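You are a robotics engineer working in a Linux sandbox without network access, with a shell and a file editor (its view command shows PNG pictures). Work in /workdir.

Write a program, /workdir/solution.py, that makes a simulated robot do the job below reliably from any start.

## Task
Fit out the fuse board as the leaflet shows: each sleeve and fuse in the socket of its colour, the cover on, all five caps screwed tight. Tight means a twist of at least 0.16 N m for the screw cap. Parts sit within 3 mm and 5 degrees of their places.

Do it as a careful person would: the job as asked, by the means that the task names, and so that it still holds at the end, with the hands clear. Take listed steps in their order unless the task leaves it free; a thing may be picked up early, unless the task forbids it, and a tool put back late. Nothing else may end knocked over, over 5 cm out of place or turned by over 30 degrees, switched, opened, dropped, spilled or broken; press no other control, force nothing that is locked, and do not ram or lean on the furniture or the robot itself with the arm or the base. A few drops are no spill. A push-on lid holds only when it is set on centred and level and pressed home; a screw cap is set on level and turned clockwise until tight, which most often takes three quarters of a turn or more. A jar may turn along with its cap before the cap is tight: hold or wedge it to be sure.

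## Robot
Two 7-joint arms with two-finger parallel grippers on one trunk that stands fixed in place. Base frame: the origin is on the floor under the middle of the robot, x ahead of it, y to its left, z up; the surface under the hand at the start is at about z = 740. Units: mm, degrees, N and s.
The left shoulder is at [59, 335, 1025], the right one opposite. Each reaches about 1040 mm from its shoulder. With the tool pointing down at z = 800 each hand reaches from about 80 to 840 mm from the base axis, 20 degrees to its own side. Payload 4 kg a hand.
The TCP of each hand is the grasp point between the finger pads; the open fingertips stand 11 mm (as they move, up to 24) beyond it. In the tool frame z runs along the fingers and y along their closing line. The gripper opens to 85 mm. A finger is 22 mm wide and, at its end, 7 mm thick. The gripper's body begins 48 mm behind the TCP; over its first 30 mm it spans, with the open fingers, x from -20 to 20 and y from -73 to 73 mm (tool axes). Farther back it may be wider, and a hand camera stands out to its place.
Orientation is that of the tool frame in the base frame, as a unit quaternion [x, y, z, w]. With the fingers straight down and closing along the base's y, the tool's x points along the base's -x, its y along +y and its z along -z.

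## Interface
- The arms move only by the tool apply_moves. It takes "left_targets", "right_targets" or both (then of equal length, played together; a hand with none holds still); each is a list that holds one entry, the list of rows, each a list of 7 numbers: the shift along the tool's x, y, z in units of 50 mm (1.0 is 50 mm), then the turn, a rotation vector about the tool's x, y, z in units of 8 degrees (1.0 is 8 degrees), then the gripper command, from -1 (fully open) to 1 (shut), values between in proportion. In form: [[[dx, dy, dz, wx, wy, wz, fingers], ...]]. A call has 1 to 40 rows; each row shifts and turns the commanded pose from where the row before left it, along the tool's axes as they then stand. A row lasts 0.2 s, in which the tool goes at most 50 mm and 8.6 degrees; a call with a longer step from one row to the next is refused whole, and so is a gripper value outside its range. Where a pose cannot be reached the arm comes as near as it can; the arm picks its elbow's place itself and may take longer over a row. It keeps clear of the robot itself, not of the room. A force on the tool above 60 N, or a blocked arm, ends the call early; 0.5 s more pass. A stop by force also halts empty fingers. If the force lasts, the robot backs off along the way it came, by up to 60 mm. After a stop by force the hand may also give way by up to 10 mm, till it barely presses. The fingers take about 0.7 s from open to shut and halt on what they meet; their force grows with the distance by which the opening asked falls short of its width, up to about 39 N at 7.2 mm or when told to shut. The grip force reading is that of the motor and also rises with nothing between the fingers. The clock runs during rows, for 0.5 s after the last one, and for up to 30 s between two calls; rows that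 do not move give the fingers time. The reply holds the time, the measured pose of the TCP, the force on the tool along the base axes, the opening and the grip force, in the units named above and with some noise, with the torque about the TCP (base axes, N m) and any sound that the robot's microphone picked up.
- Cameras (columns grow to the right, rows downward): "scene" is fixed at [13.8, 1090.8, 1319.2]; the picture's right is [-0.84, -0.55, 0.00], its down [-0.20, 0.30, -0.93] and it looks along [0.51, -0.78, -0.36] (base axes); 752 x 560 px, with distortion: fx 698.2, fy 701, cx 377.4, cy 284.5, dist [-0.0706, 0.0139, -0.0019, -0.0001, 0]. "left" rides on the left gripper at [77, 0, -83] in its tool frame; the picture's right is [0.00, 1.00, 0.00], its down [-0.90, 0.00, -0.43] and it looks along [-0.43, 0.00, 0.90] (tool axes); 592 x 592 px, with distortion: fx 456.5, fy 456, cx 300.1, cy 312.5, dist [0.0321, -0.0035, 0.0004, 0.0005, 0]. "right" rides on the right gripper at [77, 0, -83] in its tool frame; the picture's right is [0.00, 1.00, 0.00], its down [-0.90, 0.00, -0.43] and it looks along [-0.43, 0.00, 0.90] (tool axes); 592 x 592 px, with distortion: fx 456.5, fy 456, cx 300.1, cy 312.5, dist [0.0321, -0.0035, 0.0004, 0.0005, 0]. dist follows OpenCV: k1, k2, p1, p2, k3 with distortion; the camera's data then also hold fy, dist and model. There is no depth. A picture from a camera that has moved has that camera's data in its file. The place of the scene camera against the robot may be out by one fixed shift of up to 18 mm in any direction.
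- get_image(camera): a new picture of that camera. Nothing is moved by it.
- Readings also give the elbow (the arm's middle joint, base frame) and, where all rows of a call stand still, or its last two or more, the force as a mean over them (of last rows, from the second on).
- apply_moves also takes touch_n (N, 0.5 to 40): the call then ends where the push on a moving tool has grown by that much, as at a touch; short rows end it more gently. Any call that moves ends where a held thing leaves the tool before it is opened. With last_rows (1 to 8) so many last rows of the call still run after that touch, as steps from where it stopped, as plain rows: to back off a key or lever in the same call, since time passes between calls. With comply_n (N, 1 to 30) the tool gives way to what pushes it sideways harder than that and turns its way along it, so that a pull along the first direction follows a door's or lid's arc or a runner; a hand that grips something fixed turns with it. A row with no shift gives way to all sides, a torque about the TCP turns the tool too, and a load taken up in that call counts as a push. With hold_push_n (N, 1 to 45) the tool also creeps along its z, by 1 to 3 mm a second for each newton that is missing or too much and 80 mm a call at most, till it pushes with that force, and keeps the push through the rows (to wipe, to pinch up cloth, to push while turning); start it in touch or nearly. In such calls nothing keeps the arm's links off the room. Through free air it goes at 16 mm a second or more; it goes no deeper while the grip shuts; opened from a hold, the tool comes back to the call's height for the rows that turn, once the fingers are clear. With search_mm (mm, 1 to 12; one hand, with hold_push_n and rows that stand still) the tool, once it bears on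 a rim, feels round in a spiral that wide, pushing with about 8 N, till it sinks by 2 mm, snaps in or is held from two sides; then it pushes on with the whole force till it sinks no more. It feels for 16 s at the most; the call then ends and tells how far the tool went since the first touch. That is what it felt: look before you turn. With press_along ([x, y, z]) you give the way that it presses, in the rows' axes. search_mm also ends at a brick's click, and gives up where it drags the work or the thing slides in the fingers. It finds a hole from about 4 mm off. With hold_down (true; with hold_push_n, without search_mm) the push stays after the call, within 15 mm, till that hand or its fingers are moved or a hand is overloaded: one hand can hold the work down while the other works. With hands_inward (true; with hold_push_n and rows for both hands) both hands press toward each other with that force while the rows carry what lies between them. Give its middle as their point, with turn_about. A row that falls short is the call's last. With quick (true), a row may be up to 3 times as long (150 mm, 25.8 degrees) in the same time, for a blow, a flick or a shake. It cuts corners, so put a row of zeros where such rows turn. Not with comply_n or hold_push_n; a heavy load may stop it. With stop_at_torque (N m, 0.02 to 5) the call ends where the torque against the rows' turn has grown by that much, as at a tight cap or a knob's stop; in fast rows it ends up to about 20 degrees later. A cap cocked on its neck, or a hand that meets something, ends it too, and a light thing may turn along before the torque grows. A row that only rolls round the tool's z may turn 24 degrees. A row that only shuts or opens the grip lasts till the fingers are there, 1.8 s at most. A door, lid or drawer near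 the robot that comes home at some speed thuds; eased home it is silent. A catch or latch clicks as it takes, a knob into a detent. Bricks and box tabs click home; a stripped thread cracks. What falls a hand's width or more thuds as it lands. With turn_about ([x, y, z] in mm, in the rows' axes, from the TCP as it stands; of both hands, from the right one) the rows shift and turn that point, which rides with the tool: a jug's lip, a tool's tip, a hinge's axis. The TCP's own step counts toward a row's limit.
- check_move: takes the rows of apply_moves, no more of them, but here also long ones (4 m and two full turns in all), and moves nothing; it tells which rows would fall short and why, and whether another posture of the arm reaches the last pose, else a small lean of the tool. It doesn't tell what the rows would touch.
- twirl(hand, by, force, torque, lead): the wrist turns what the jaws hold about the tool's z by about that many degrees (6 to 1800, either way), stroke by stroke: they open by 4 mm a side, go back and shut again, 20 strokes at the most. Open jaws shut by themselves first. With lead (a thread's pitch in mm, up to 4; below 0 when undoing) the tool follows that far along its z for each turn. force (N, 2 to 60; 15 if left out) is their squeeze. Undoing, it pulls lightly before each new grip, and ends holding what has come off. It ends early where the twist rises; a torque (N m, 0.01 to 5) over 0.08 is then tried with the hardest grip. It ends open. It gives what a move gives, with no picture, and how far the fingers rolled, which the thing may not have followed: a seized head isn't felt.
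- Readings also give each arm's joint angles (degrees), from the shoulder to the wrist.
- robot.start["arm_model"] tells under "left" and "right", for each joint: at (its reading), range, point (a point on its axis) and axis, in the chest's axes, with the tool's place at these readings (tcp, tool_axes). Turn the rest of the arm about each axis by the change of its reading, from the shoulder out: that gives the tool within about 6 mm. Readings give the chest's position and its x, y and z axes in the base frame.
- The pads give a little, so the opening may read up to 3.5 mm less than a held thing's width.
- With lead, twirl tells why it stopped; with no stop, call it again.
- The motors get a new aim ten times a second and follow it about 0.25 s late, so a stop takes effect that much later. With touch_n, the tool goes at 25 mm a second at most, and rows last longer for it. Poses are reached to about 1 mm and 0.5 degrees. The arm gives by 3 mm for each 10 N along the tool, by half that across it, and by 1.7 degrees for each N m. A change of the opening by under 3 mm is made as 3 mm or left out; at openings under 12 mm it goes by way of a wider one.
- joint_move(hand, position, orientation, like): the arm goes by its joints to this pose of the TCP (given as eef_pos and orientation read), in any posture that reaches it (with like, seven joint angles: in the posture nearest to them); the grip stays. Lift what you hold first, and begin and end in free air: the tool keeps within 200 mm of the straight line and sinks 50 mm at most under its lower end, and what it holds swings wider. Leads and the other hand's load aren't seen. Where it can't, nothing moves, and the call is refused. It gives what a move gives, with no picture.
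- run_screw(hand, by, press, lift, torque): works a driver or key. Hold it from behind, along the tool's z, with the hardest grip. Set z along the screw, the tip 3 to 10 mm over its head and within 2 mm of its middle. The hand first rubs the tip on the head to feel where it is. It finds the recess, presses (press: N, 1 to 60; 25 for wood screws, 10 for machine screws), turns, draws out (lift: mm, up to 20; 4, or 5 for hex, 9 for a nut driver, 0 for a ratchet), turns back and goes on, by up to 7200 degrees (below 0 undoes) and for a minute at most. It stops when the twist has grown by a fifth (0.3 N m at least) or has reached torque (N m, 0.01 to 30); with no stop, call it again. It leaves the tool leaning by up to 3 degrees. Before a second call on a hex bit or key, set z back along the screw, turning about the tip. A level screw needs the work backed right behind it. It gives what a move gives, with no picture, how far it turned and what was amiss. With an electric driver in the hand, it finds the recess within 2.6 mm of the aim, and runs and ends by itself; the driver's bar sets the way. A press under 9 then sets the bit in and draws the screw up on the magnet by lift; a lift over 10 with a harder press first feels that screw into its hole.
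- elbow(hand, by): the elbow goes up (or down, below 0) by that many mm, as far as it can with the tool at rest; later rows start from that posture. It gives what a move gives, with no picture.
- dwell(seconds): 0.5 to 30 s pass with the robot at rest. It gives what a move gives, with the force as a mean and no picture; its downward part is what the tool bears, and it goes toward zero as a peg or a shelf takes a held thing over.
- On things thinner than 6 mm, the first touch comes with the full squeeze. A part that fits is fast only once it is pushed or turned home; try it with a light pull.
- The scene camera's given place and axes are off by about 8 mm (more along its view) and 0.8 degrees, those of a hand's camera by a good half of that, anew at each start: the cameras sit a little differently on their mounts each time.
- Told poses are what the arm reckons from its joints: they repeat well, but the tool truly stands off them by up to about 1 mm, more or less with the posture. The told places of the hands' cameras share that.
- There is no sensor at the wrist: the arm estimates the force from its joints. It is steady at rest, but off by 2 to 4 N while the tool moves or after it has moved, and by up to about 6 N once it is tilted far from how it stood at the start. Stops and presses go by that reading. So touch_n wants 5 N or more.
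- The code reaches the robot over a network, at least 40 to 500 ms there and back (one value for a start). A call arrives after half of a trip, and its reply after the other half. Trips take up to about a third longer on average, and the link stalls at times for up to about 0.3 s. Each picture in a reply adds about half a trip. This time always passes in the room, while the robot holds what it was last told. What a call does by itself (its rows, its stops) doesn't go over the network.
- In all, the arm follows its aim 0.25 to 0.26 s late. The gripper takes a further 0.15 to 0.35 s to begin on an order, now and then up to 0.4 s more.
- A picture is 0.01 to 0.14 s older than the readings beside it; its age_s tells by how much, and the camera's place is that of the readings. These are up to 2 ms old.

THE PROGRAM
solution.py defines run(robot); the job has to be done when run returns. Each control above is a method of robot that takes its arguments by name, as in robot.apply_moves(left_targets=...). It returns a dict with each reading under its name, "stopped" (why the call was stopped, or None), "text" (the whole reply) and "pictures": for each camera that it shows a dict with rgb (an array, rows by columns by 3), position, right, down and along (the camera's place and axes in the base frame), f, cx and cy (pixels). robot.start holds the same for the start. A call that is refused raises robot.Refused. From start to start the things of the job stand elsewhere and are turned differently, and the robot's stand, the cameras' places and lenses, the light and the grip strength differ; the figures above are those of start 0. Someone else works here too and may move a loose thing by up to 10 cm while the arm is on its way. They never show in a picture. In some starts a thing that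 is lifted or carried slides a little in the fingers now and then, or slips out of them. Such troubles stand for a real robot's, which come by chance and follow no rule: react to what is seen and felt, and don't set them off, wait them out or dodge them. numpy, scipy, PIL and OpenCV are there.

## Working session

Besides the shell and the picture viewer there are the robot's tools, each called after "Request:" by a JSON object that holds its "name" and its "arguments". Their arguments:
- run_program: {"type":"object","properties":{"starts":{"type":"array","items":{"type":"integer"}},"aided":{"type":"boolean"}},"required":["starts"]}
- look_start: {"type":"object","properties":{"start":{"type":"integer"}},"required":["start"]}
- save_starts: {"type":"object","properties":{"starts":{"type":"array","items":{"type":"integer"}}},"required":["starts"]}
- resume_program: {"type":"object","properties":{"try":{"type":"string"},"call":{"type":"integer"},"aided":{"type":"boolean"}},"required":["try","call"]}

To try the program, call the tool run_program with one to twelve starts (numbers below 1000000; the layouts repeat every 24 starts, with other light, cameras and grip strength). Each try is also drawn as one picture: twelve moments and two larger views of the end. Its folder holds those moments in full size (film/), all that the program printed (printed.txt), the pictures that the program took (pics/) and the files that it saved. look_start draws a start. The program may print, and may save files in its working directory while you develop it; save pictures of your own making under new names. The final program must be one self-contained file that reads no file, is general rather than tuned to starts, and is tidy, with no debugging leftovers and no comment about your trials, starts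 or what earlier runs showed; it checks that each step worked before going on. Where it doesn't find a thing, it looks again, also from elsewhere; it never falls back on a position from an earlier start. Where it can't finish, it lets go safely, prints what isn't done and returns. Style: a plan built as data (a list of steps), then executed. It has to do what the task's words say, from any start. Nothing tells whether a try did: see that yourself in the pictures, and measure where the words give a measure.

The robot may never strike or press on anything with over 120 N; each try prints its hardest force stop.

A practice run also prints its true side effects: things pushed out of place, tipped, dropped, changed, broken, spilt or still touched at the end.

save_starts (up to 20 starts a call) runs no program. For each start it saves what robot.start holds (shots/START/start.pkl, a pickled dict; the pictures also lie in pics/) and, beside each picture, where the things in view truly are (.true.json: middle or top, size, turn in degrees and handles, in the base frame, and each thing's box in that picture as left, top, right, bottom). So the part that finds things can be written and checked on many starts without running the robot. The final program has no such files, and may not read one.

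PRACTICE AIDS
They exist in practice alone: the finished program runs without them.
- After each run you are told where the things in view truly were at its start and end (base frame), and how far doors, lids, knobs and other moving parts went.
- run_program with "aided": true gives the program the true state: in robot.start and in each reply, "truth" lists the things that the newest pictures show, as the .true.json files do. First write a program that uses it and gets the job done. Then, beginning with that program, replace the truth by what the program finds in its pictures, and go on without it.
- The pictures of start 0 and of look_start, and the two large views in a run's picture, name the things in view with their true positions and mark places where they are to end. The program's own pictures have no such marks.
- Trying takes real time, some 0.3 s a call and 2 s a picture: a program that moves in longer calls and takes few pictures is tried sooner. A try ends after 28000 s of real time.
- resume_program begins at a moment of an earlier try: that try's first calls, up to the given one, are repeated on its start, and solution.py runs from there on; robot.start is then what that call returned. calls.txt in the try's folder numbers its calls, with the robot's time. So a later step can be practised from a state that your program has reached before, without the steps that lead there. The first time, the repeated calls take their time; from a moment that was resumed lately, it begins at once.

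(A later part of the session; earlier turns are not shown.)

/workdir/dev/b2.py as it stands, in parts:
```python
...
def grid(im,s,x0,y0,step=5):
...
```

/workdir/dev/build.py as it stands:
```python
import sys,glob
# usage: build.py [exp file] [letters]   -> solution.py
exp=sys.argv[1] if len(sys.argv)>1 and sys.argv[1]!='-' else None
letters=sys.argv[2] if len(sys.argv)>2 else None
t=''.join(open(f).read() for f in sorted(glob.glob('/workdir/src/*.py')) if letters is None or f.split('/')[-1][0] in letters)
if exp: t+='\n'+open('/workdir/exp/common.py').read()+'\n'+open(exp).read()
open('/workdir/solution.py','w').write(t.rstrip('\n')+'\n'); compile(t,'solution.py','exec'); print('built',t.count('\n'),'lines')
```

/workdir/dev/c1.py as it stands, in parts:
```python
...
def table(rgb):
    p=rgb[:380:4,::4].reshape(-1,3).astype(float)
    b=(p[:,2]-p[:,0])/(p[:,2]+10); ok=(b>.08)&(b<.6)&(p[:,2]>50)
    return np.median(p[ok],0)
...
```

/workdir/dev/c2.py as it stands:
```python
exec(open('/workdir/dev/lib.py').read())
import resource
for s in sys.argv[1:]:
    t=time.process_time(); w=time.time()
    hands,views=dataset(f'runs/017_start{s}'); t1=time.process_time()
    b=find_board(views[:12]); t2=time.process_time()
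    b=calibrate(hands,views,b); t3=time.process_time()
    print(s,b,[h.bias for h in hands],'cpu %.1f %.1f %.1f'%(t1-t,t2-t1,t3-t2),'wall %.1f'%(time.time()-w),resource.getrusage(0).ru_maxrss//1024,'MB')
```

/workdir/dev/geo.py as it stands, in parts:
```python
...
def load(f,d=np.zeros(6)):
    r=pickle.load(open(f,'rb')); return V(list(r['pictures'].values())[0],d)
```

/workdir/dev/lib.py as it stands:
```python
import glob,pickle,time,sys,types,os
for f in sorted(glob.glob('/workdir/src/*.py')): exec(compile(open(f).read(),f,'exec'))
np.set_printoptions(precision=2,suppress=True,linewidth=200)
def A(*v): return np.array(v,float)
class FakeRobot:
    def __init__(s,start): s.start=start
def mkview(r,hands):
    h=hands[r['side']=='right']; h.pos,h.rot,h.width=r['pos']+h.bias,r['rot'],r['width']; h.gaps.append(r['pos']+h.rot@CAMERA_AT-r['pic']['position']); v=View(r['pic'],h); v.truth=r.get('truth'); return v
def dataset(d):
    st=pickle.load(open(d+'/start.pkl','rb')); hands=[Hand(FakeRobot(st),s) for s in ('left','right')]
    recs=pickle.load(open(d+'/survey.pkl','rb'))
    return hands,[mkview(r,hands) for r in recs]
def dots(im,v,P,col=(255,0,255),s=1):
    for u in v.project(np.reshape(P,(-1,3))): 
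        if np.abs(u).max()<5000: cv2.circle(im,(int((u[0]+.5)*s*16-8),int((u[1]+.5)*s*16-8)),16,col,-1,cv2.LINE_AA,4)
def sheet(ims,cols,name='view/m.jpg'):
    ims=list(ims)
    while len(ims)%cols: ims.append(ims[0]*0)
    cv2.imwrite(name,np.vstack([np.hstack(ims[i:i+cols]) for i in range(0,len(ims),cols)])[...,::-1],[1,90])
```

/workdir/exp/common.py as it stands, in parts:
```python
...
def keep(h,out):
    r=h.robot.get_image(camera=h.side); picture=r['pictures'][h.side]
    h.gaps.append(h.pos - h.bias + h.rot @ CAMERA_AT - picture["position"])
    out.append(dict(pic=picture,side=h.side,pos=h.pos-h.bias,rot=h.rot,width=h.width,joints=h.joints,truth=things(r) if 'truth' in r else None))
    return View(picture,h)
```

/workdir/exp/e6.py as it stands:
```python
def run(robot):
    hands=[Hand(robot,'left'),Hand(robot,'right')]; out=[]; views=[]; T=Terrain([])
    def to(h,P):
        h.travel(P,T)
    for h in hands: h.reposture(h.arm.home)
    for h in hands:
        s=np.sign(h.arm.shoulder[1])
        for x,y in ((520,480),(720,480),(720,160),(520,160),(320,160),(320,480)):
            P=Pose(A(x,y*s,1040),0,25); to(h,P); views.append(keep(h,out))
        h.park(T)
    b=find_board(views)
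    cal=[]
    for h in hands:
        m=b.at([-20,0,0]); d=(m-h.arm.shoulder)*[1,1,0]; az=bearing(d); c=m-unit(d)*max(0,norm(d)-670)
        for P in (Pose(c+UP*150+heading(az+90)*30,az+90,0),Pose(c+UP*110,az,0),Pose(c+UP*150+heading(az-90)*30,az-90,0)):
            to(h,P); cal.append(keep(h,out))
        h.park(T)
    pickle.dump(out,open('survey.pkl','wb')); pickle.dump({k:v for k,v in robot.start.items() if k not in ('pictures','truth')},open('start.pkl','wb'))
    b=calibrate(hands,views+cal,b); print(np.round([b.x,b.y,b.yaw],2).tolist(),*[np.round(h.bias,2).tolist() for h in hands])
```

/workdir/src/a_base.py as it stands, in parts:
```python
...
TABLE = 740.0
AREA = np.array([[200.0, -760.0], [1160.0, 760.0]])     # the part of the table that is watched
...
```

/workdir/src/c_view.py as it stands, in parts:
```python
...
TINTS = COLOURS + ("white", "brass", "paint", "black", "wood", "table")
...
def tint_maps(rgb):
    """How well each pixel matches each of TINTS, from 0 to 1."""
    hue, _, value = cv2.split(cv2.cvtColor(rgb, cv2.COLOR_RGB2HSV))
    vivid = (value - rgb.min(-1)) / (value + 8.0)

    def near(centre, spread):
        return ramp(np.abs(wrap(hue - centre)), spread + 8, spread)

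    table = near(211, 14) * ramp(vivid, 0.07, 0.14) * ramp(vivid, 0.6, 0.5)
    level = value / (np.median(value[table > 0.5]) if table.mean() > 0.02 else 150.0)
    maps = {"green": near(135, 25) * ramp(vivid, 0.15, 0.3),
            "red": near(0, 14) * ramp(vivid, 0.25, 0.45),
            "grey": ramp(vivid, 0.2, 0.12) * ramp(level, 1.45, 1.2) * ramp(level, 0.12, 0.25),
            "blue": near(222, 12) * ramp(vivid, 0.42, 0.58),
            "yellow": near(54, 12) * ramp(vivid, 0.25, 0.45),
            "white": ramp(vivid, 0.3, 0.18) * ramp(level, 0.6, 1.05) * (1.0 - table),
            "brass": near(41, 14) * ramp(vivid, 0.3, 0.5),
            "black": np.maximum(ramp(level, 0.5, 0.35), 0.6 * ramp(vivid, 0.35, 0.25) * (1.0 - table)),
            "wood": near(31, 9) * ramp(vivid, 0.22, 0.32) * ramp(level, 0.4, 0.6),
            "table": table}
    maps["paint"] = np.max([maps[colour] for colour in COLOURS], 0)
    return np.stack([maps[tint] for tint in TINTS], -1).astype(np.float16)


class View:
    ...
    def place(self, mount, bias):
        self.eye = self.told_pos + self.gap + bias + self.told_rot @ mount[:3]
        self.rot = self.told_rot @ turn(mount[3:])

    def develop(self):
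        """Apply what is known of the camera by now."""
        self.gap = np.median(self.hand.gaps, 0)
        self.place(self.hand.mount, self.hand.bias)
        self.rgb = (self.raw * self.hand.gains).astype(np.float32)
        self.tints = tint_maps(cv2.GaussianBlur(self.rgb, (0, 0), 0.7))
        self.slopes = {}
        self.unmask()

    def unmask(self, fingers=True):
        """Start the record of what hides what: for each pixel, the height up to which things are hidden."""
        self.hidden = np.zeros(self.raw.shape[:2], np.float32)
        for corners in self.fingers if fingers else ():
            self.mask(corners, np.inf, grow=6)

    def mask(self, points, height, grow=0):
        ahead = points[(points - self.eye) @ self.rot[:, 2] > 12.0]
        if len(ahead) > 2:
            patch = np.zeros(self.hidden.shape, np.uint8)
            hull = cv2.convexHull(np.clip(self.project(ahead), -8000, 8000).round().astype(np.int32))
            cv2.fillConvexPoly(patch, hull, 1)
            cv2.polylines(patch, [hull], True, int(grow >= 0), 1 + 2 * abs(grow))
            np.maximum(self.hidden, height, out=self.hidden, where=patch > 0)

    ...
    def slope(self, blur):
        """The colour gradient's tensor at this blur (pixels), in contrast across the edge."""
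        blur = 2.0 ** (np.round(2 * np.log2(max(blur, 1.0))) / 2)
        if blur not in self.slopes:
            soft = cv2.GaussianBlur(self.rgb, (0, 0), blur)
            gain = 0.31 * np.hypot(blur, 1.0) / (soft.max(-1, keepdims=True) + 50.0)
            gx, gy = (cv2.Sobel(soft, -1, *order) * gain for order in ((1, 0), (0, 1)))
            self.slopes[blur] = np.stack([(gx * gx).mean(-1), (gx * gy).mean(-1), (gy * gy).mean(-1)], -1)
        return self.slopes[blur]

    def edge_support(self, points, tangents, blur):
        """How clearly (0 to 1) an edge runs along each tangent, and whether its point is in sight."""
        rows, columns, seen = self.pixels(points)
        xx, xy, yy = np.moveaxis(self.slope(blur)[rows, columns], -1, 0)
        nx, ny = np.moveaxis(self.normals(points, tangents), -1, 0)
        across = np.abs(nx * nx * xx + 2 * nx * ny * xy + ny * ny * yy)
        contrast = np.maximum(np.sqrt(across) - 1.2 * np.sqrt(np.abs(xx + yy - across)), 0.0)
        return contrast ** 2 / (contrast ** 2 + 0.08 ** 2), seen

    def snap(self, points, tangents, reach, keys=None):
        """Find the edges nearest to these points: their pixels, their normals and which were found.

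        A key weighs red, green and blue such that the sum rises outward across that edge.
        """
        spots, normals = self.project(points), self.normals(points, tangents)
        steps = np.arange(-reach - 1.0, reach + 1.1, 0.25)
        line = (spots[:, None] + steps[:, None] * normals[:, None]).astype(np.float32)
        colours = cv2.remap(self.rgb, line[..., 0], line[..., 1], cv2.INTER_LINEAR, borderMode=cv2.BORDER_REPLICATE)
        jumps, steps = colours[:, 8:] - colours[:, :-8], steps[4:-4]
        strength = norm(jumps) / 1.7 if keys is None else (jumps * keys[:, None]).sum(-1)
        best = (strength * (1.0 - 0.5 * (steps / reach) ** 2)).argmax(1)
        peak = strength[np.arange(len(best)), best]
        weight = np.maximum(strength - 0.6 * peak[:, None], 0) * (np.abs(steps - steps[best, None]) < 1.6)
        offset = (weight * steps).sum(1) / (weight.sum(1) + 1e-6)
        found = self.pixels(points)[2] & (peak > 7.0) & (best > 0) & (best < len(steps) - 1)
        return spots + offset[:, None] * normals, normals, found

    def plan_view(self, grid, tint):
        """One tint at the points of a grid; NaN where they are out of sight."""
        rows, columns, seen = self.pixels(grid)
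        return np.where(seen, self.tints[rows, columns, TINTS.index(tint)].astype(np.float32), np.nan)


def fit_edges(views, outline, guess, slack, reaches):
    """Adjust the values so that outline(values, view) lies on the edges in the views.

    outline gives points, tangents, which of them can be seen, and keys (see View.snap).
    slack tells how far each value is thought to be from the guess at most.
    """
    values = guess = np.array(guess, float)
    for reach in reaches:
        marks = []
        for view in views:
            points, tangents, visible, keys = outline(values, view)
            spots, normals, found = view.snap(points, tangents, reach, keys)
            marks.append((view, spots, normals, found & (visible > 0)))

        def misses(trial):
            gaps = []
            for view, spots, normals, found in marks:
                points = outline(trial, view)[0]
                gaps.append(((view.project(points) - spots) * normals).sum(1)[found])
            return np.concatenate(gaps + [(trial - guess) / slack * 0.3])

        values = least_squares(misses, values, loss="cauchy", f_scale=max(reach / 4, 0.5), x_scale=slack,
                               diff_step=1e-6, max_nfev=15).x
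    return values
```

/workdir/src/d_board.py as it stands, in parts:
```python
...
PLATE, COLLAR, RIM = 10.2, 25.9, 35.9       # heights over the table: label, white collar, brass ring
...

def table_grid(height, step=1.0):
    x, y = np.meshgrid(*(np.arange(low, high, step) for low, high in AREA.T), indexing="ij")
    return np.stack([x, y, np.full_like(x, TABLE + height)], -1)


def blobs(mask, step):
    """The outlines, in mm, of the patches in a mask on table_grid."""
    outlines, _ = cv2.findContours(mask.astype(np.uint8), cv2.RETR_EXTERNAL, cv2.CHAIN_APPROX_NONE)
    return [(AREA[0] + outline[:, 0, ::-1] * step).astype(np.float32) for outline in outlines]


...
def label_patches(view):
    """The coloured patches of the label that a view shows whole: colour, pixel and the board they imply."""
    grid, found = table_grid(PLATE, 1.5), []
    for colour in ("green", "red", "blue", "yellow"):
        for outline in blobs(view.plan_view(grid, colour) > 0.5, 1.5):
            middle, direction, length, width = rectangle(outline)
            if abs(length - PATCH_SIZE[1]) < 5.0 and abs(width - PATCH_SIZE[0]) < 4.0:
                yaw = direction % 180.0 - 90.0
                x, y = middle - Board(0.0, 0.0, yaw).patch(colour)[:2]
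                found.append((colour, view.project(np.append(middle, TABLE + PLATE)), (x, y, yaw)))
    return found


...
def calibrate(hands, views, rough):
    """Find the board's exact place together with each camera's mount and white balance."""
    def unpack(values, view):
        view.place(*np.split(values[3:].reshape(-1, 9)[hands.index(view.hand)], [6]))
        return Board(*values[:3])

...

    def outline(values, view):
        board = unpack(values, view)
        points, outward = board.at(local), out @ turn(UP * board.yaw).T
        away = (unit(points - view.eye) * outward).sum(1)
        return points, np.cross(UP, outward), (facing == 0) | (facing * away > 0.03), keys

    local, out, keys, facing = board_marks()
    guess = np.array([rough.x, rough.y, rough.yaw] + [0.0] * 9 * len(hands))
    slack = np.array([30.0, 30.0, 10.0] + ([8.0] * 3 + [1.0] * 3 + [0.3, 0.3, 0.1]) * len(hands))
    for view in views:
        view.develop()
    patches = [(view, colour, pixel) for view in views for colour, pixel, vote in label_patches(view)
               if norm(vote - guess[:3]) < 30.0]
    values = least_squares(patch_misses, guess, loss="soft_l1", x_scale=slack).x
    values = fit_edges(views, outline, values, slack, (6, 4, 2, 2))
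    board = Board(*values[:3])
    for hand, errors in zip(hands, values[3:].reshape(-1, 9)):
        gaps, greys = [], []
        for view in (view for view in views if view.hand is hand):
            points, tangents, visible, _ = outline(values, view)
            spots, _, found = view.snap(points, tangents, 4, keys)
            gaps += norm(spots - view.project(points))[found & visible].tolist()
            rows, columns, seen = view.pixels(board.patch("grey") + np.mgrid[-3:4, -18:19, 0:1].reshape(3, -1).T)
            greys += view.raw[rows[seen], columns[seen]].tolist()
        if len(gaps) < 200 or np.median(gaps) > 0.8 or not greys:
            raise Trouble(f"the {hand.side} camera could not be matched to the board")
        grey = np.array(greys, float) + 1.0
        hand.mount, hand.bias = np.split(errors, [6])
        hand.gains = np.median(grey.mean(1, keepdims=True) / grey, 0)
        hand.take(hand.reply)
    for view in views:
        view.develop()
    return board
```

View /workdir/view/m.jpg

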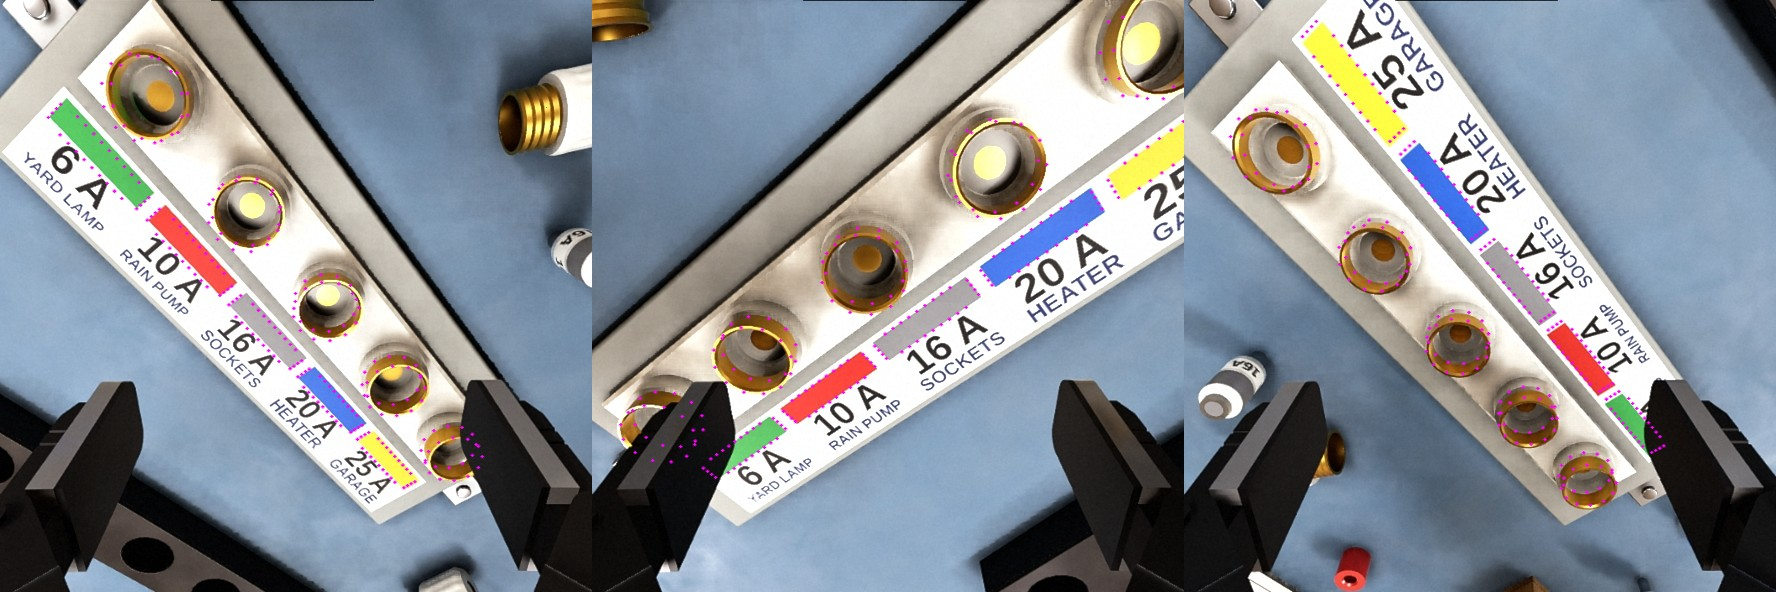

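```bash
cd /workdir && cat > dev/s1.py <<'E'
exec(open('/workdir/dev/lib.py').read())
recs=pickle.load(open(f'runs/{sys.argv[1]}/survey.pkl','rb'))
idx=[int(a) for a in sys.argv[2:]]
sheet([recs[i]['pic']['rgb'] for i in idx],3)
E
python dev/s1.py 017_start1 1 2 3 7 8 9
```

```text
(no output)
```

View /workdir/view/m.jpg

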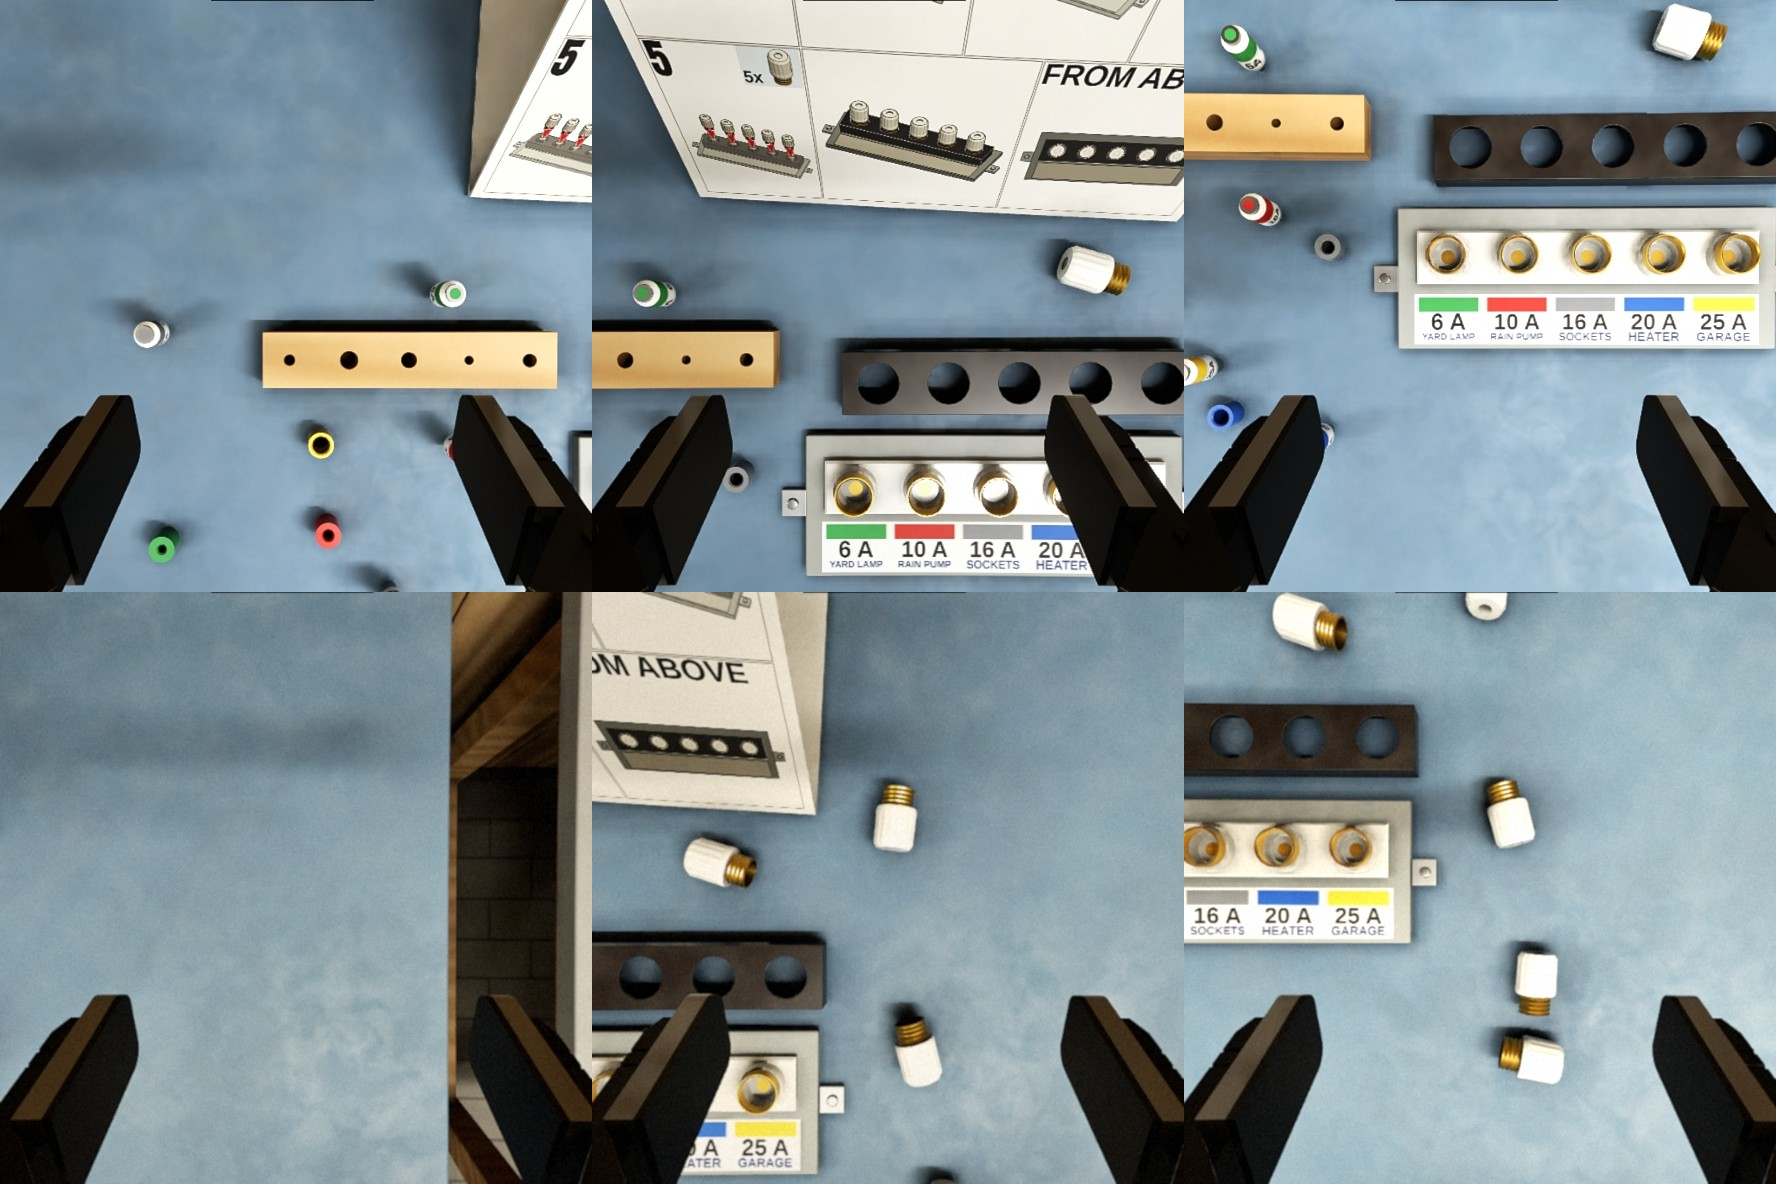

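```bash
cd /workdir && python - <<'E'
import json,glob
for s in range(24):
    f=glob.glob(f'shots/{s}/pics/*scene*.true.json') or glob.glob(f'shots/{s}/**/*scene*.true.json',recursive=True)
    t=json.load(open(f[0])); t=t['things'] if isinstance(t,dict) and 'things' in t else t
    if s==0: print([x for x in t if x['name'] in('leaflet','fuse holder','fuse cover')])
    o=[]
    for n in ('leaflet','fuse holder','fuse cover'):
        for x in t:
            if x['name']==n: o.append(' '.join(str(x[k]) for k in x if k not in('name','box')))
    print(s,' | '.join(o))
E
```

```text
[{'name': 'fuse cover', 'centre': [759.0, -223.0, 752.0], 'size': [302.0, 54.0, 24.0], 'yaw': -89.0, 'tilt': 0, 'foot_top_z': [740.0, 764.0], 'box': [376, 252, 460, 305]}]
0 [759.0, -223.0, 752.0] [302.0, 54.0, 24.0] -89.0 0 [740.0, 764.0]
1 [690.0, 50.0, 752.0] [302.0, 54.0, 24.0] -90.0 0 [740.0, 764.0]
2 [387.0, -154.0, 752.0] [302.0, 54.0, 24.0] 97.0 0 [740.0, 764.0]
3 [707.0, -92.0, 752.0] [302.0, 54.0, 24.0] -91.0 0 [740.0, 764.0]
4 [748.0, 31.0, 752.0] [302.0, 54.0, 24.0] -93.0 0 [740.0, 764.0]
5 [700.0, -100.0, 752.0] [302.0, 54.0, 24.0] -86.0 0 [740.0, 764.0]
6 [710.0, 22.0, 752.0] [302.0, 54.0, 24.0] -91.0 0 [740.0, 764.0]
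7 [776.0, 93.0, 752.0] [302.0, 54.0, 24.0] 83.0 0 [740.0, 764.0]
8 [764.0, 85.0, 752.0] [302.0, 54.0, 24.0] -75.0 0 [740.0, 764.0]
9 [702.0, 118.0, 752.0] [302.0, 54.0, 24.0] -90.0 0 [740.0, 764.0]
10 [764.0, -61.0, 752.0] [302.0, 54.0, 24.0] -84.0 0 [740.0, 764.0]
11 [708.0, -51.0, 752.0] [302.0, 54.0, 24.0] -93.0 0 [740.0, 764.0]
12 [699.0, -67.0, 752.0] [302.0, 54.0, 24.0] -87.0 0 [740.0, 764.0]
13 [760.0, -30.0, 752.0] [302.0, 54.0, 24.0] -89.0 0 [740.0, 764.0]
14 [766.0, 63.0, 752.0] [302.0, 54.0, 24.0] 90.0 0 [740.0, 764.0]
15 [693.0, 140.0, 752.0] [302.0, 54.0, 24.0] -90.0 0 [740.0, 764.0]
16 [744.0, 86.0, 752.0] [302.0, 54.0, 24.0] -82.0 0 [740.0, 764.0]
17 [461.0, -258.0, 752.0] [302.0, 54.0, 24.0] -47.0 0 [740.0, 764.0]
18 [704.0, 103.0, 752.0] [302.0, 54.0, 24.0] -96.0 0 [740.0, 764.0]
19 [726.0, 22.0, 752.0] [302.0, 54.0, 24.0] -86.0 0 [740.0, 764.0]
20 [712.0, -82.0, 752.0] [302.0, 54.0, 24.0] -89.0 0 [740.0, 764.0]
21 [716.0, 24.0, 752.0] [302.0, 54.0, 24.0] -90.0 0 [740.0, 764.0]
22 [795.0, 58.0, 752.0] [302.0, 54.0, 24.0] -85.0 0 [740.0, 764.0]
23 [708.0, 12.0, 752.0] [302.0, 54.0, 24.0] -89.0 0 [740.0, 764.0]
```

```bash
cd /workdir && python - <<'E'
import re
p='src/c_view.py'; t=open(p).read()
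t=t.replace('''    """How well each pixel matches each of TINTS, from 0 to 1."""''','''    """How well each pixel matches each of TINTS, from 0 to 255."""''')
t=t.replace("return np.stack([maps[tint] for tint in TINTS], -1).astype(np.float16)","return np.stack([(255 * maps[tint]).astype(np.uint8) for tint in TINTS], -1)")
t=t.replace('''        self.rgb = (self.raw * self.hand.gains).astype(np.float32)
        self.tints = tint_maps(cv2.GaussianBlur(self.rgb, (0, 0), 0.7))
        self.slopes = {}
        self.unmask()
''','''        self.tints = tint_maps(self.softened(0.7))
        self.slopes = {}
        self.unmask()

    def softened(self, blur):
        return cv2.GaussianBlur(self.raw * np.float32(self.hand.gains), (0, 0), blur)
''')
t=t.replace("self.hidden = np.zeros(self.raw.shape[:2], np.float32)","self.hidden = np.zeros(self.raw.shape[:2], np.uint16)")
t=t.replace("self.mask(corners, np.inf, grow=6)","self.mask(corners, 9999, grow=6)")
t=t.replace("np.maximum(self.hidden, height, out=self.hidden, where=patch > 0)","np.maximum(self.hidden, np.uint16(height), out=self.hidden, where=patch > 0)")
t=t.replace('''        blur = 2.0 ** (np.round(2 * np.log2(max(blur, 1.0))) / 2)
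        if blur not in self.slopes:
            soft = cv2.GaussianBlur(self.rgb, (0, 0), blur)
''','''        blur = 2.0 ** round(np.log2(max(blur, 1.0)))
        if blur not in self.slopes:
            soft = self.softened(blur)
''')
t=t.replace('''            self.slopes[blur] = np.stack([(gx * gx).mean(-1), (gx * gy).mean(-1), (gy * gy).mean(-1)], -1)
''','''            tensor = np.stack([(gx * gx).mean(-1), (gx * gy).mean(-1), (gy * gy).mean(-1)], -1)
            self.slopes = {blur: tensor.astype(np.float16)}
''')
t=t.replace("np.moveaxis(self.slope(blur)[rows, columns], -1, 0)","np.moveaxis(self.slope(blur)[rows, columns].astype(np.float32), -1, 0)")
t=t.replace('''        colours = cv2.remap(self.rgb, line[..., 0], line[..., 1], cv2.INTER_LINEAR, borderMode=cv2.BORDER_REPLICATE)
''','''        colours = cv2.remap(np.float32(self.raw), line, None, cv2.INTER_LINEAR, borderMode=cv2.BORDER_REPLICATE)
''')
t=t.replace("self.tints[rows, columns, TINTS.index(tint)].astype(np.float32), np.nan)","self.tints[rows, columns, TINTS.index(tint)] / 255.0, np.nan)")
open(p,'w').write(t)
p='src/d_board.py'; t=open(p).read()
t=t.replace('''    grid, found = table_grid(PLATE, 1.5), []
    for colour in ("green", "red", "blue", "yellow"):
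        for outline in blobs(view.plan_view(grid, colour) > 0.5, 1.5):
''','''    grid, found = table_grid(PLATE, 1.5, view.eye, 450.0), []
    for colour in ("green", "red", "blue", "yellow"):
        for outline in blobs(view.plan_view(grid, colour) > 0.5, grid):
''')
t=t.replace('''def table_grid(height, step=1.0):
    x, y = np.meshgrid(*(np.arange(low, high, step) for low, high in AREA.T), indexing="ij")
    return np.stack([x, y, np.full_like(x, TABLE + height)], -1)


def blobs(mask, step):
    """The outlines, in mm, of the patches in a mask on table_grid."""
    outlines, _ = cv2.findContours(mask.astype(np.uint8), cv2.RETR_EXTERNAL, cv2.CHAIN_APPROX_NONE)
    return [(AREA[0] + outline[:, 0, ::-1] * step).astype(np.float32) for outline in outlines]
''','''def table_grid(height, step, around=(0.0, 0.0), reach=np.inf):
    """A level grid of points at this height over the table."""
    ranges = np.clip(np.array(around[:2]) + [[-reach], [reach]], *AREA).T
    x, y = np.meshgrid(*(np.arange(low, high, step) for low, high in ranges), indexing="ij")
    return np.stack([x, y, np.full_like(x, TABLE + height)], -1)


def blobs(mask, grid):
    """The outlines, in mm, of the patches in a mask on a grid."""
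    outlines, _ = cv2.findContours(mask.astype(np.uint8), cv2.RETR_EXTERNAL, cv2.CHAIN_APPROX_NONE)
    return [grid[outline[:, 0, 1], outline[:, 0, 0], :2].astype(np.float32) for outline in outlines]
''')
t=t.replace('''        view.place(*np.split(values[3:].reshape(-1, 9)[hands.index(view.hand)], [6]))
''','''        errors = values[3:].reshape(-1, 8)[hands.index(view.hand)]
        view.place(errors[:6], np.append(errors[6:], 0.0))
''')
t=t.replace("[0.0] * 9 * len(hands)","[0.0] * 8 * len(hands)").replace("[0.3, 0.3, 0.1])","[0.3, 0.3])")
t=t.replace("zip(hands, values[3:].reshape(-1, 9))","zip(hands, values[3:].reshape(-1, 8))").replace("hand.mount, hand.bias = np.split(errors, [6])","hand.mount, hand.bias = errors[:6], np.append(errors[6:], 0.0)")
t=t.replace('''    for view in views:
        view.develop()
    patches''','''    patches''')
open(p,'w').write(t)
p='exp/e6.py'; t=open(p).read()
t=t.replace("; cal.append(keep(h,out))","; keep(h,out)").replace("b=calibrate(hands,views+cal,b); print(np.round([b.x,b.y,b.yaw],2).tolist(),*[np.round(h.bias,2).tolist() for h in hands])","print(b)")
open(p,'w').write(t)
E
python dev/c2.py 9 10 11 && python dev/build.py exp/e6.py abcd
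```

```text
9 Board(x=np.float64(598.3043048607385), y=np.float64(120.44741864562761), yaw=np.float64(0.07402858928263298)) [array([ 0.25, -0.64,  0.  ]), array([-0.25,  0.64,  0.  ])] cpu 0.9 0.8 4.1 wall 4.9 251 MB
10 Board(x=np.float64(648.976406650002), y=np.float64(-79.71844438913142), yaw=np.float64(0.060433121293699474)) [array([-0.06, -0.04,  0.  ]), array([0.06, 0.04, 0.  ])] cpu 0.9 0.8 3.8 wall 4.7 337 MB
11 Board(x=np.float64(597.7353241349706), y=np.float64(19.54458949545668), yaw=np.float64(0.006585542511503093)) [array([-0.09,  0.6 ,  0.  ]), array([ 0.1, -0.6,  0. ])] cpu 0.8 0.8 3.8 wall 4.6 341 MB
built 694 lines
```

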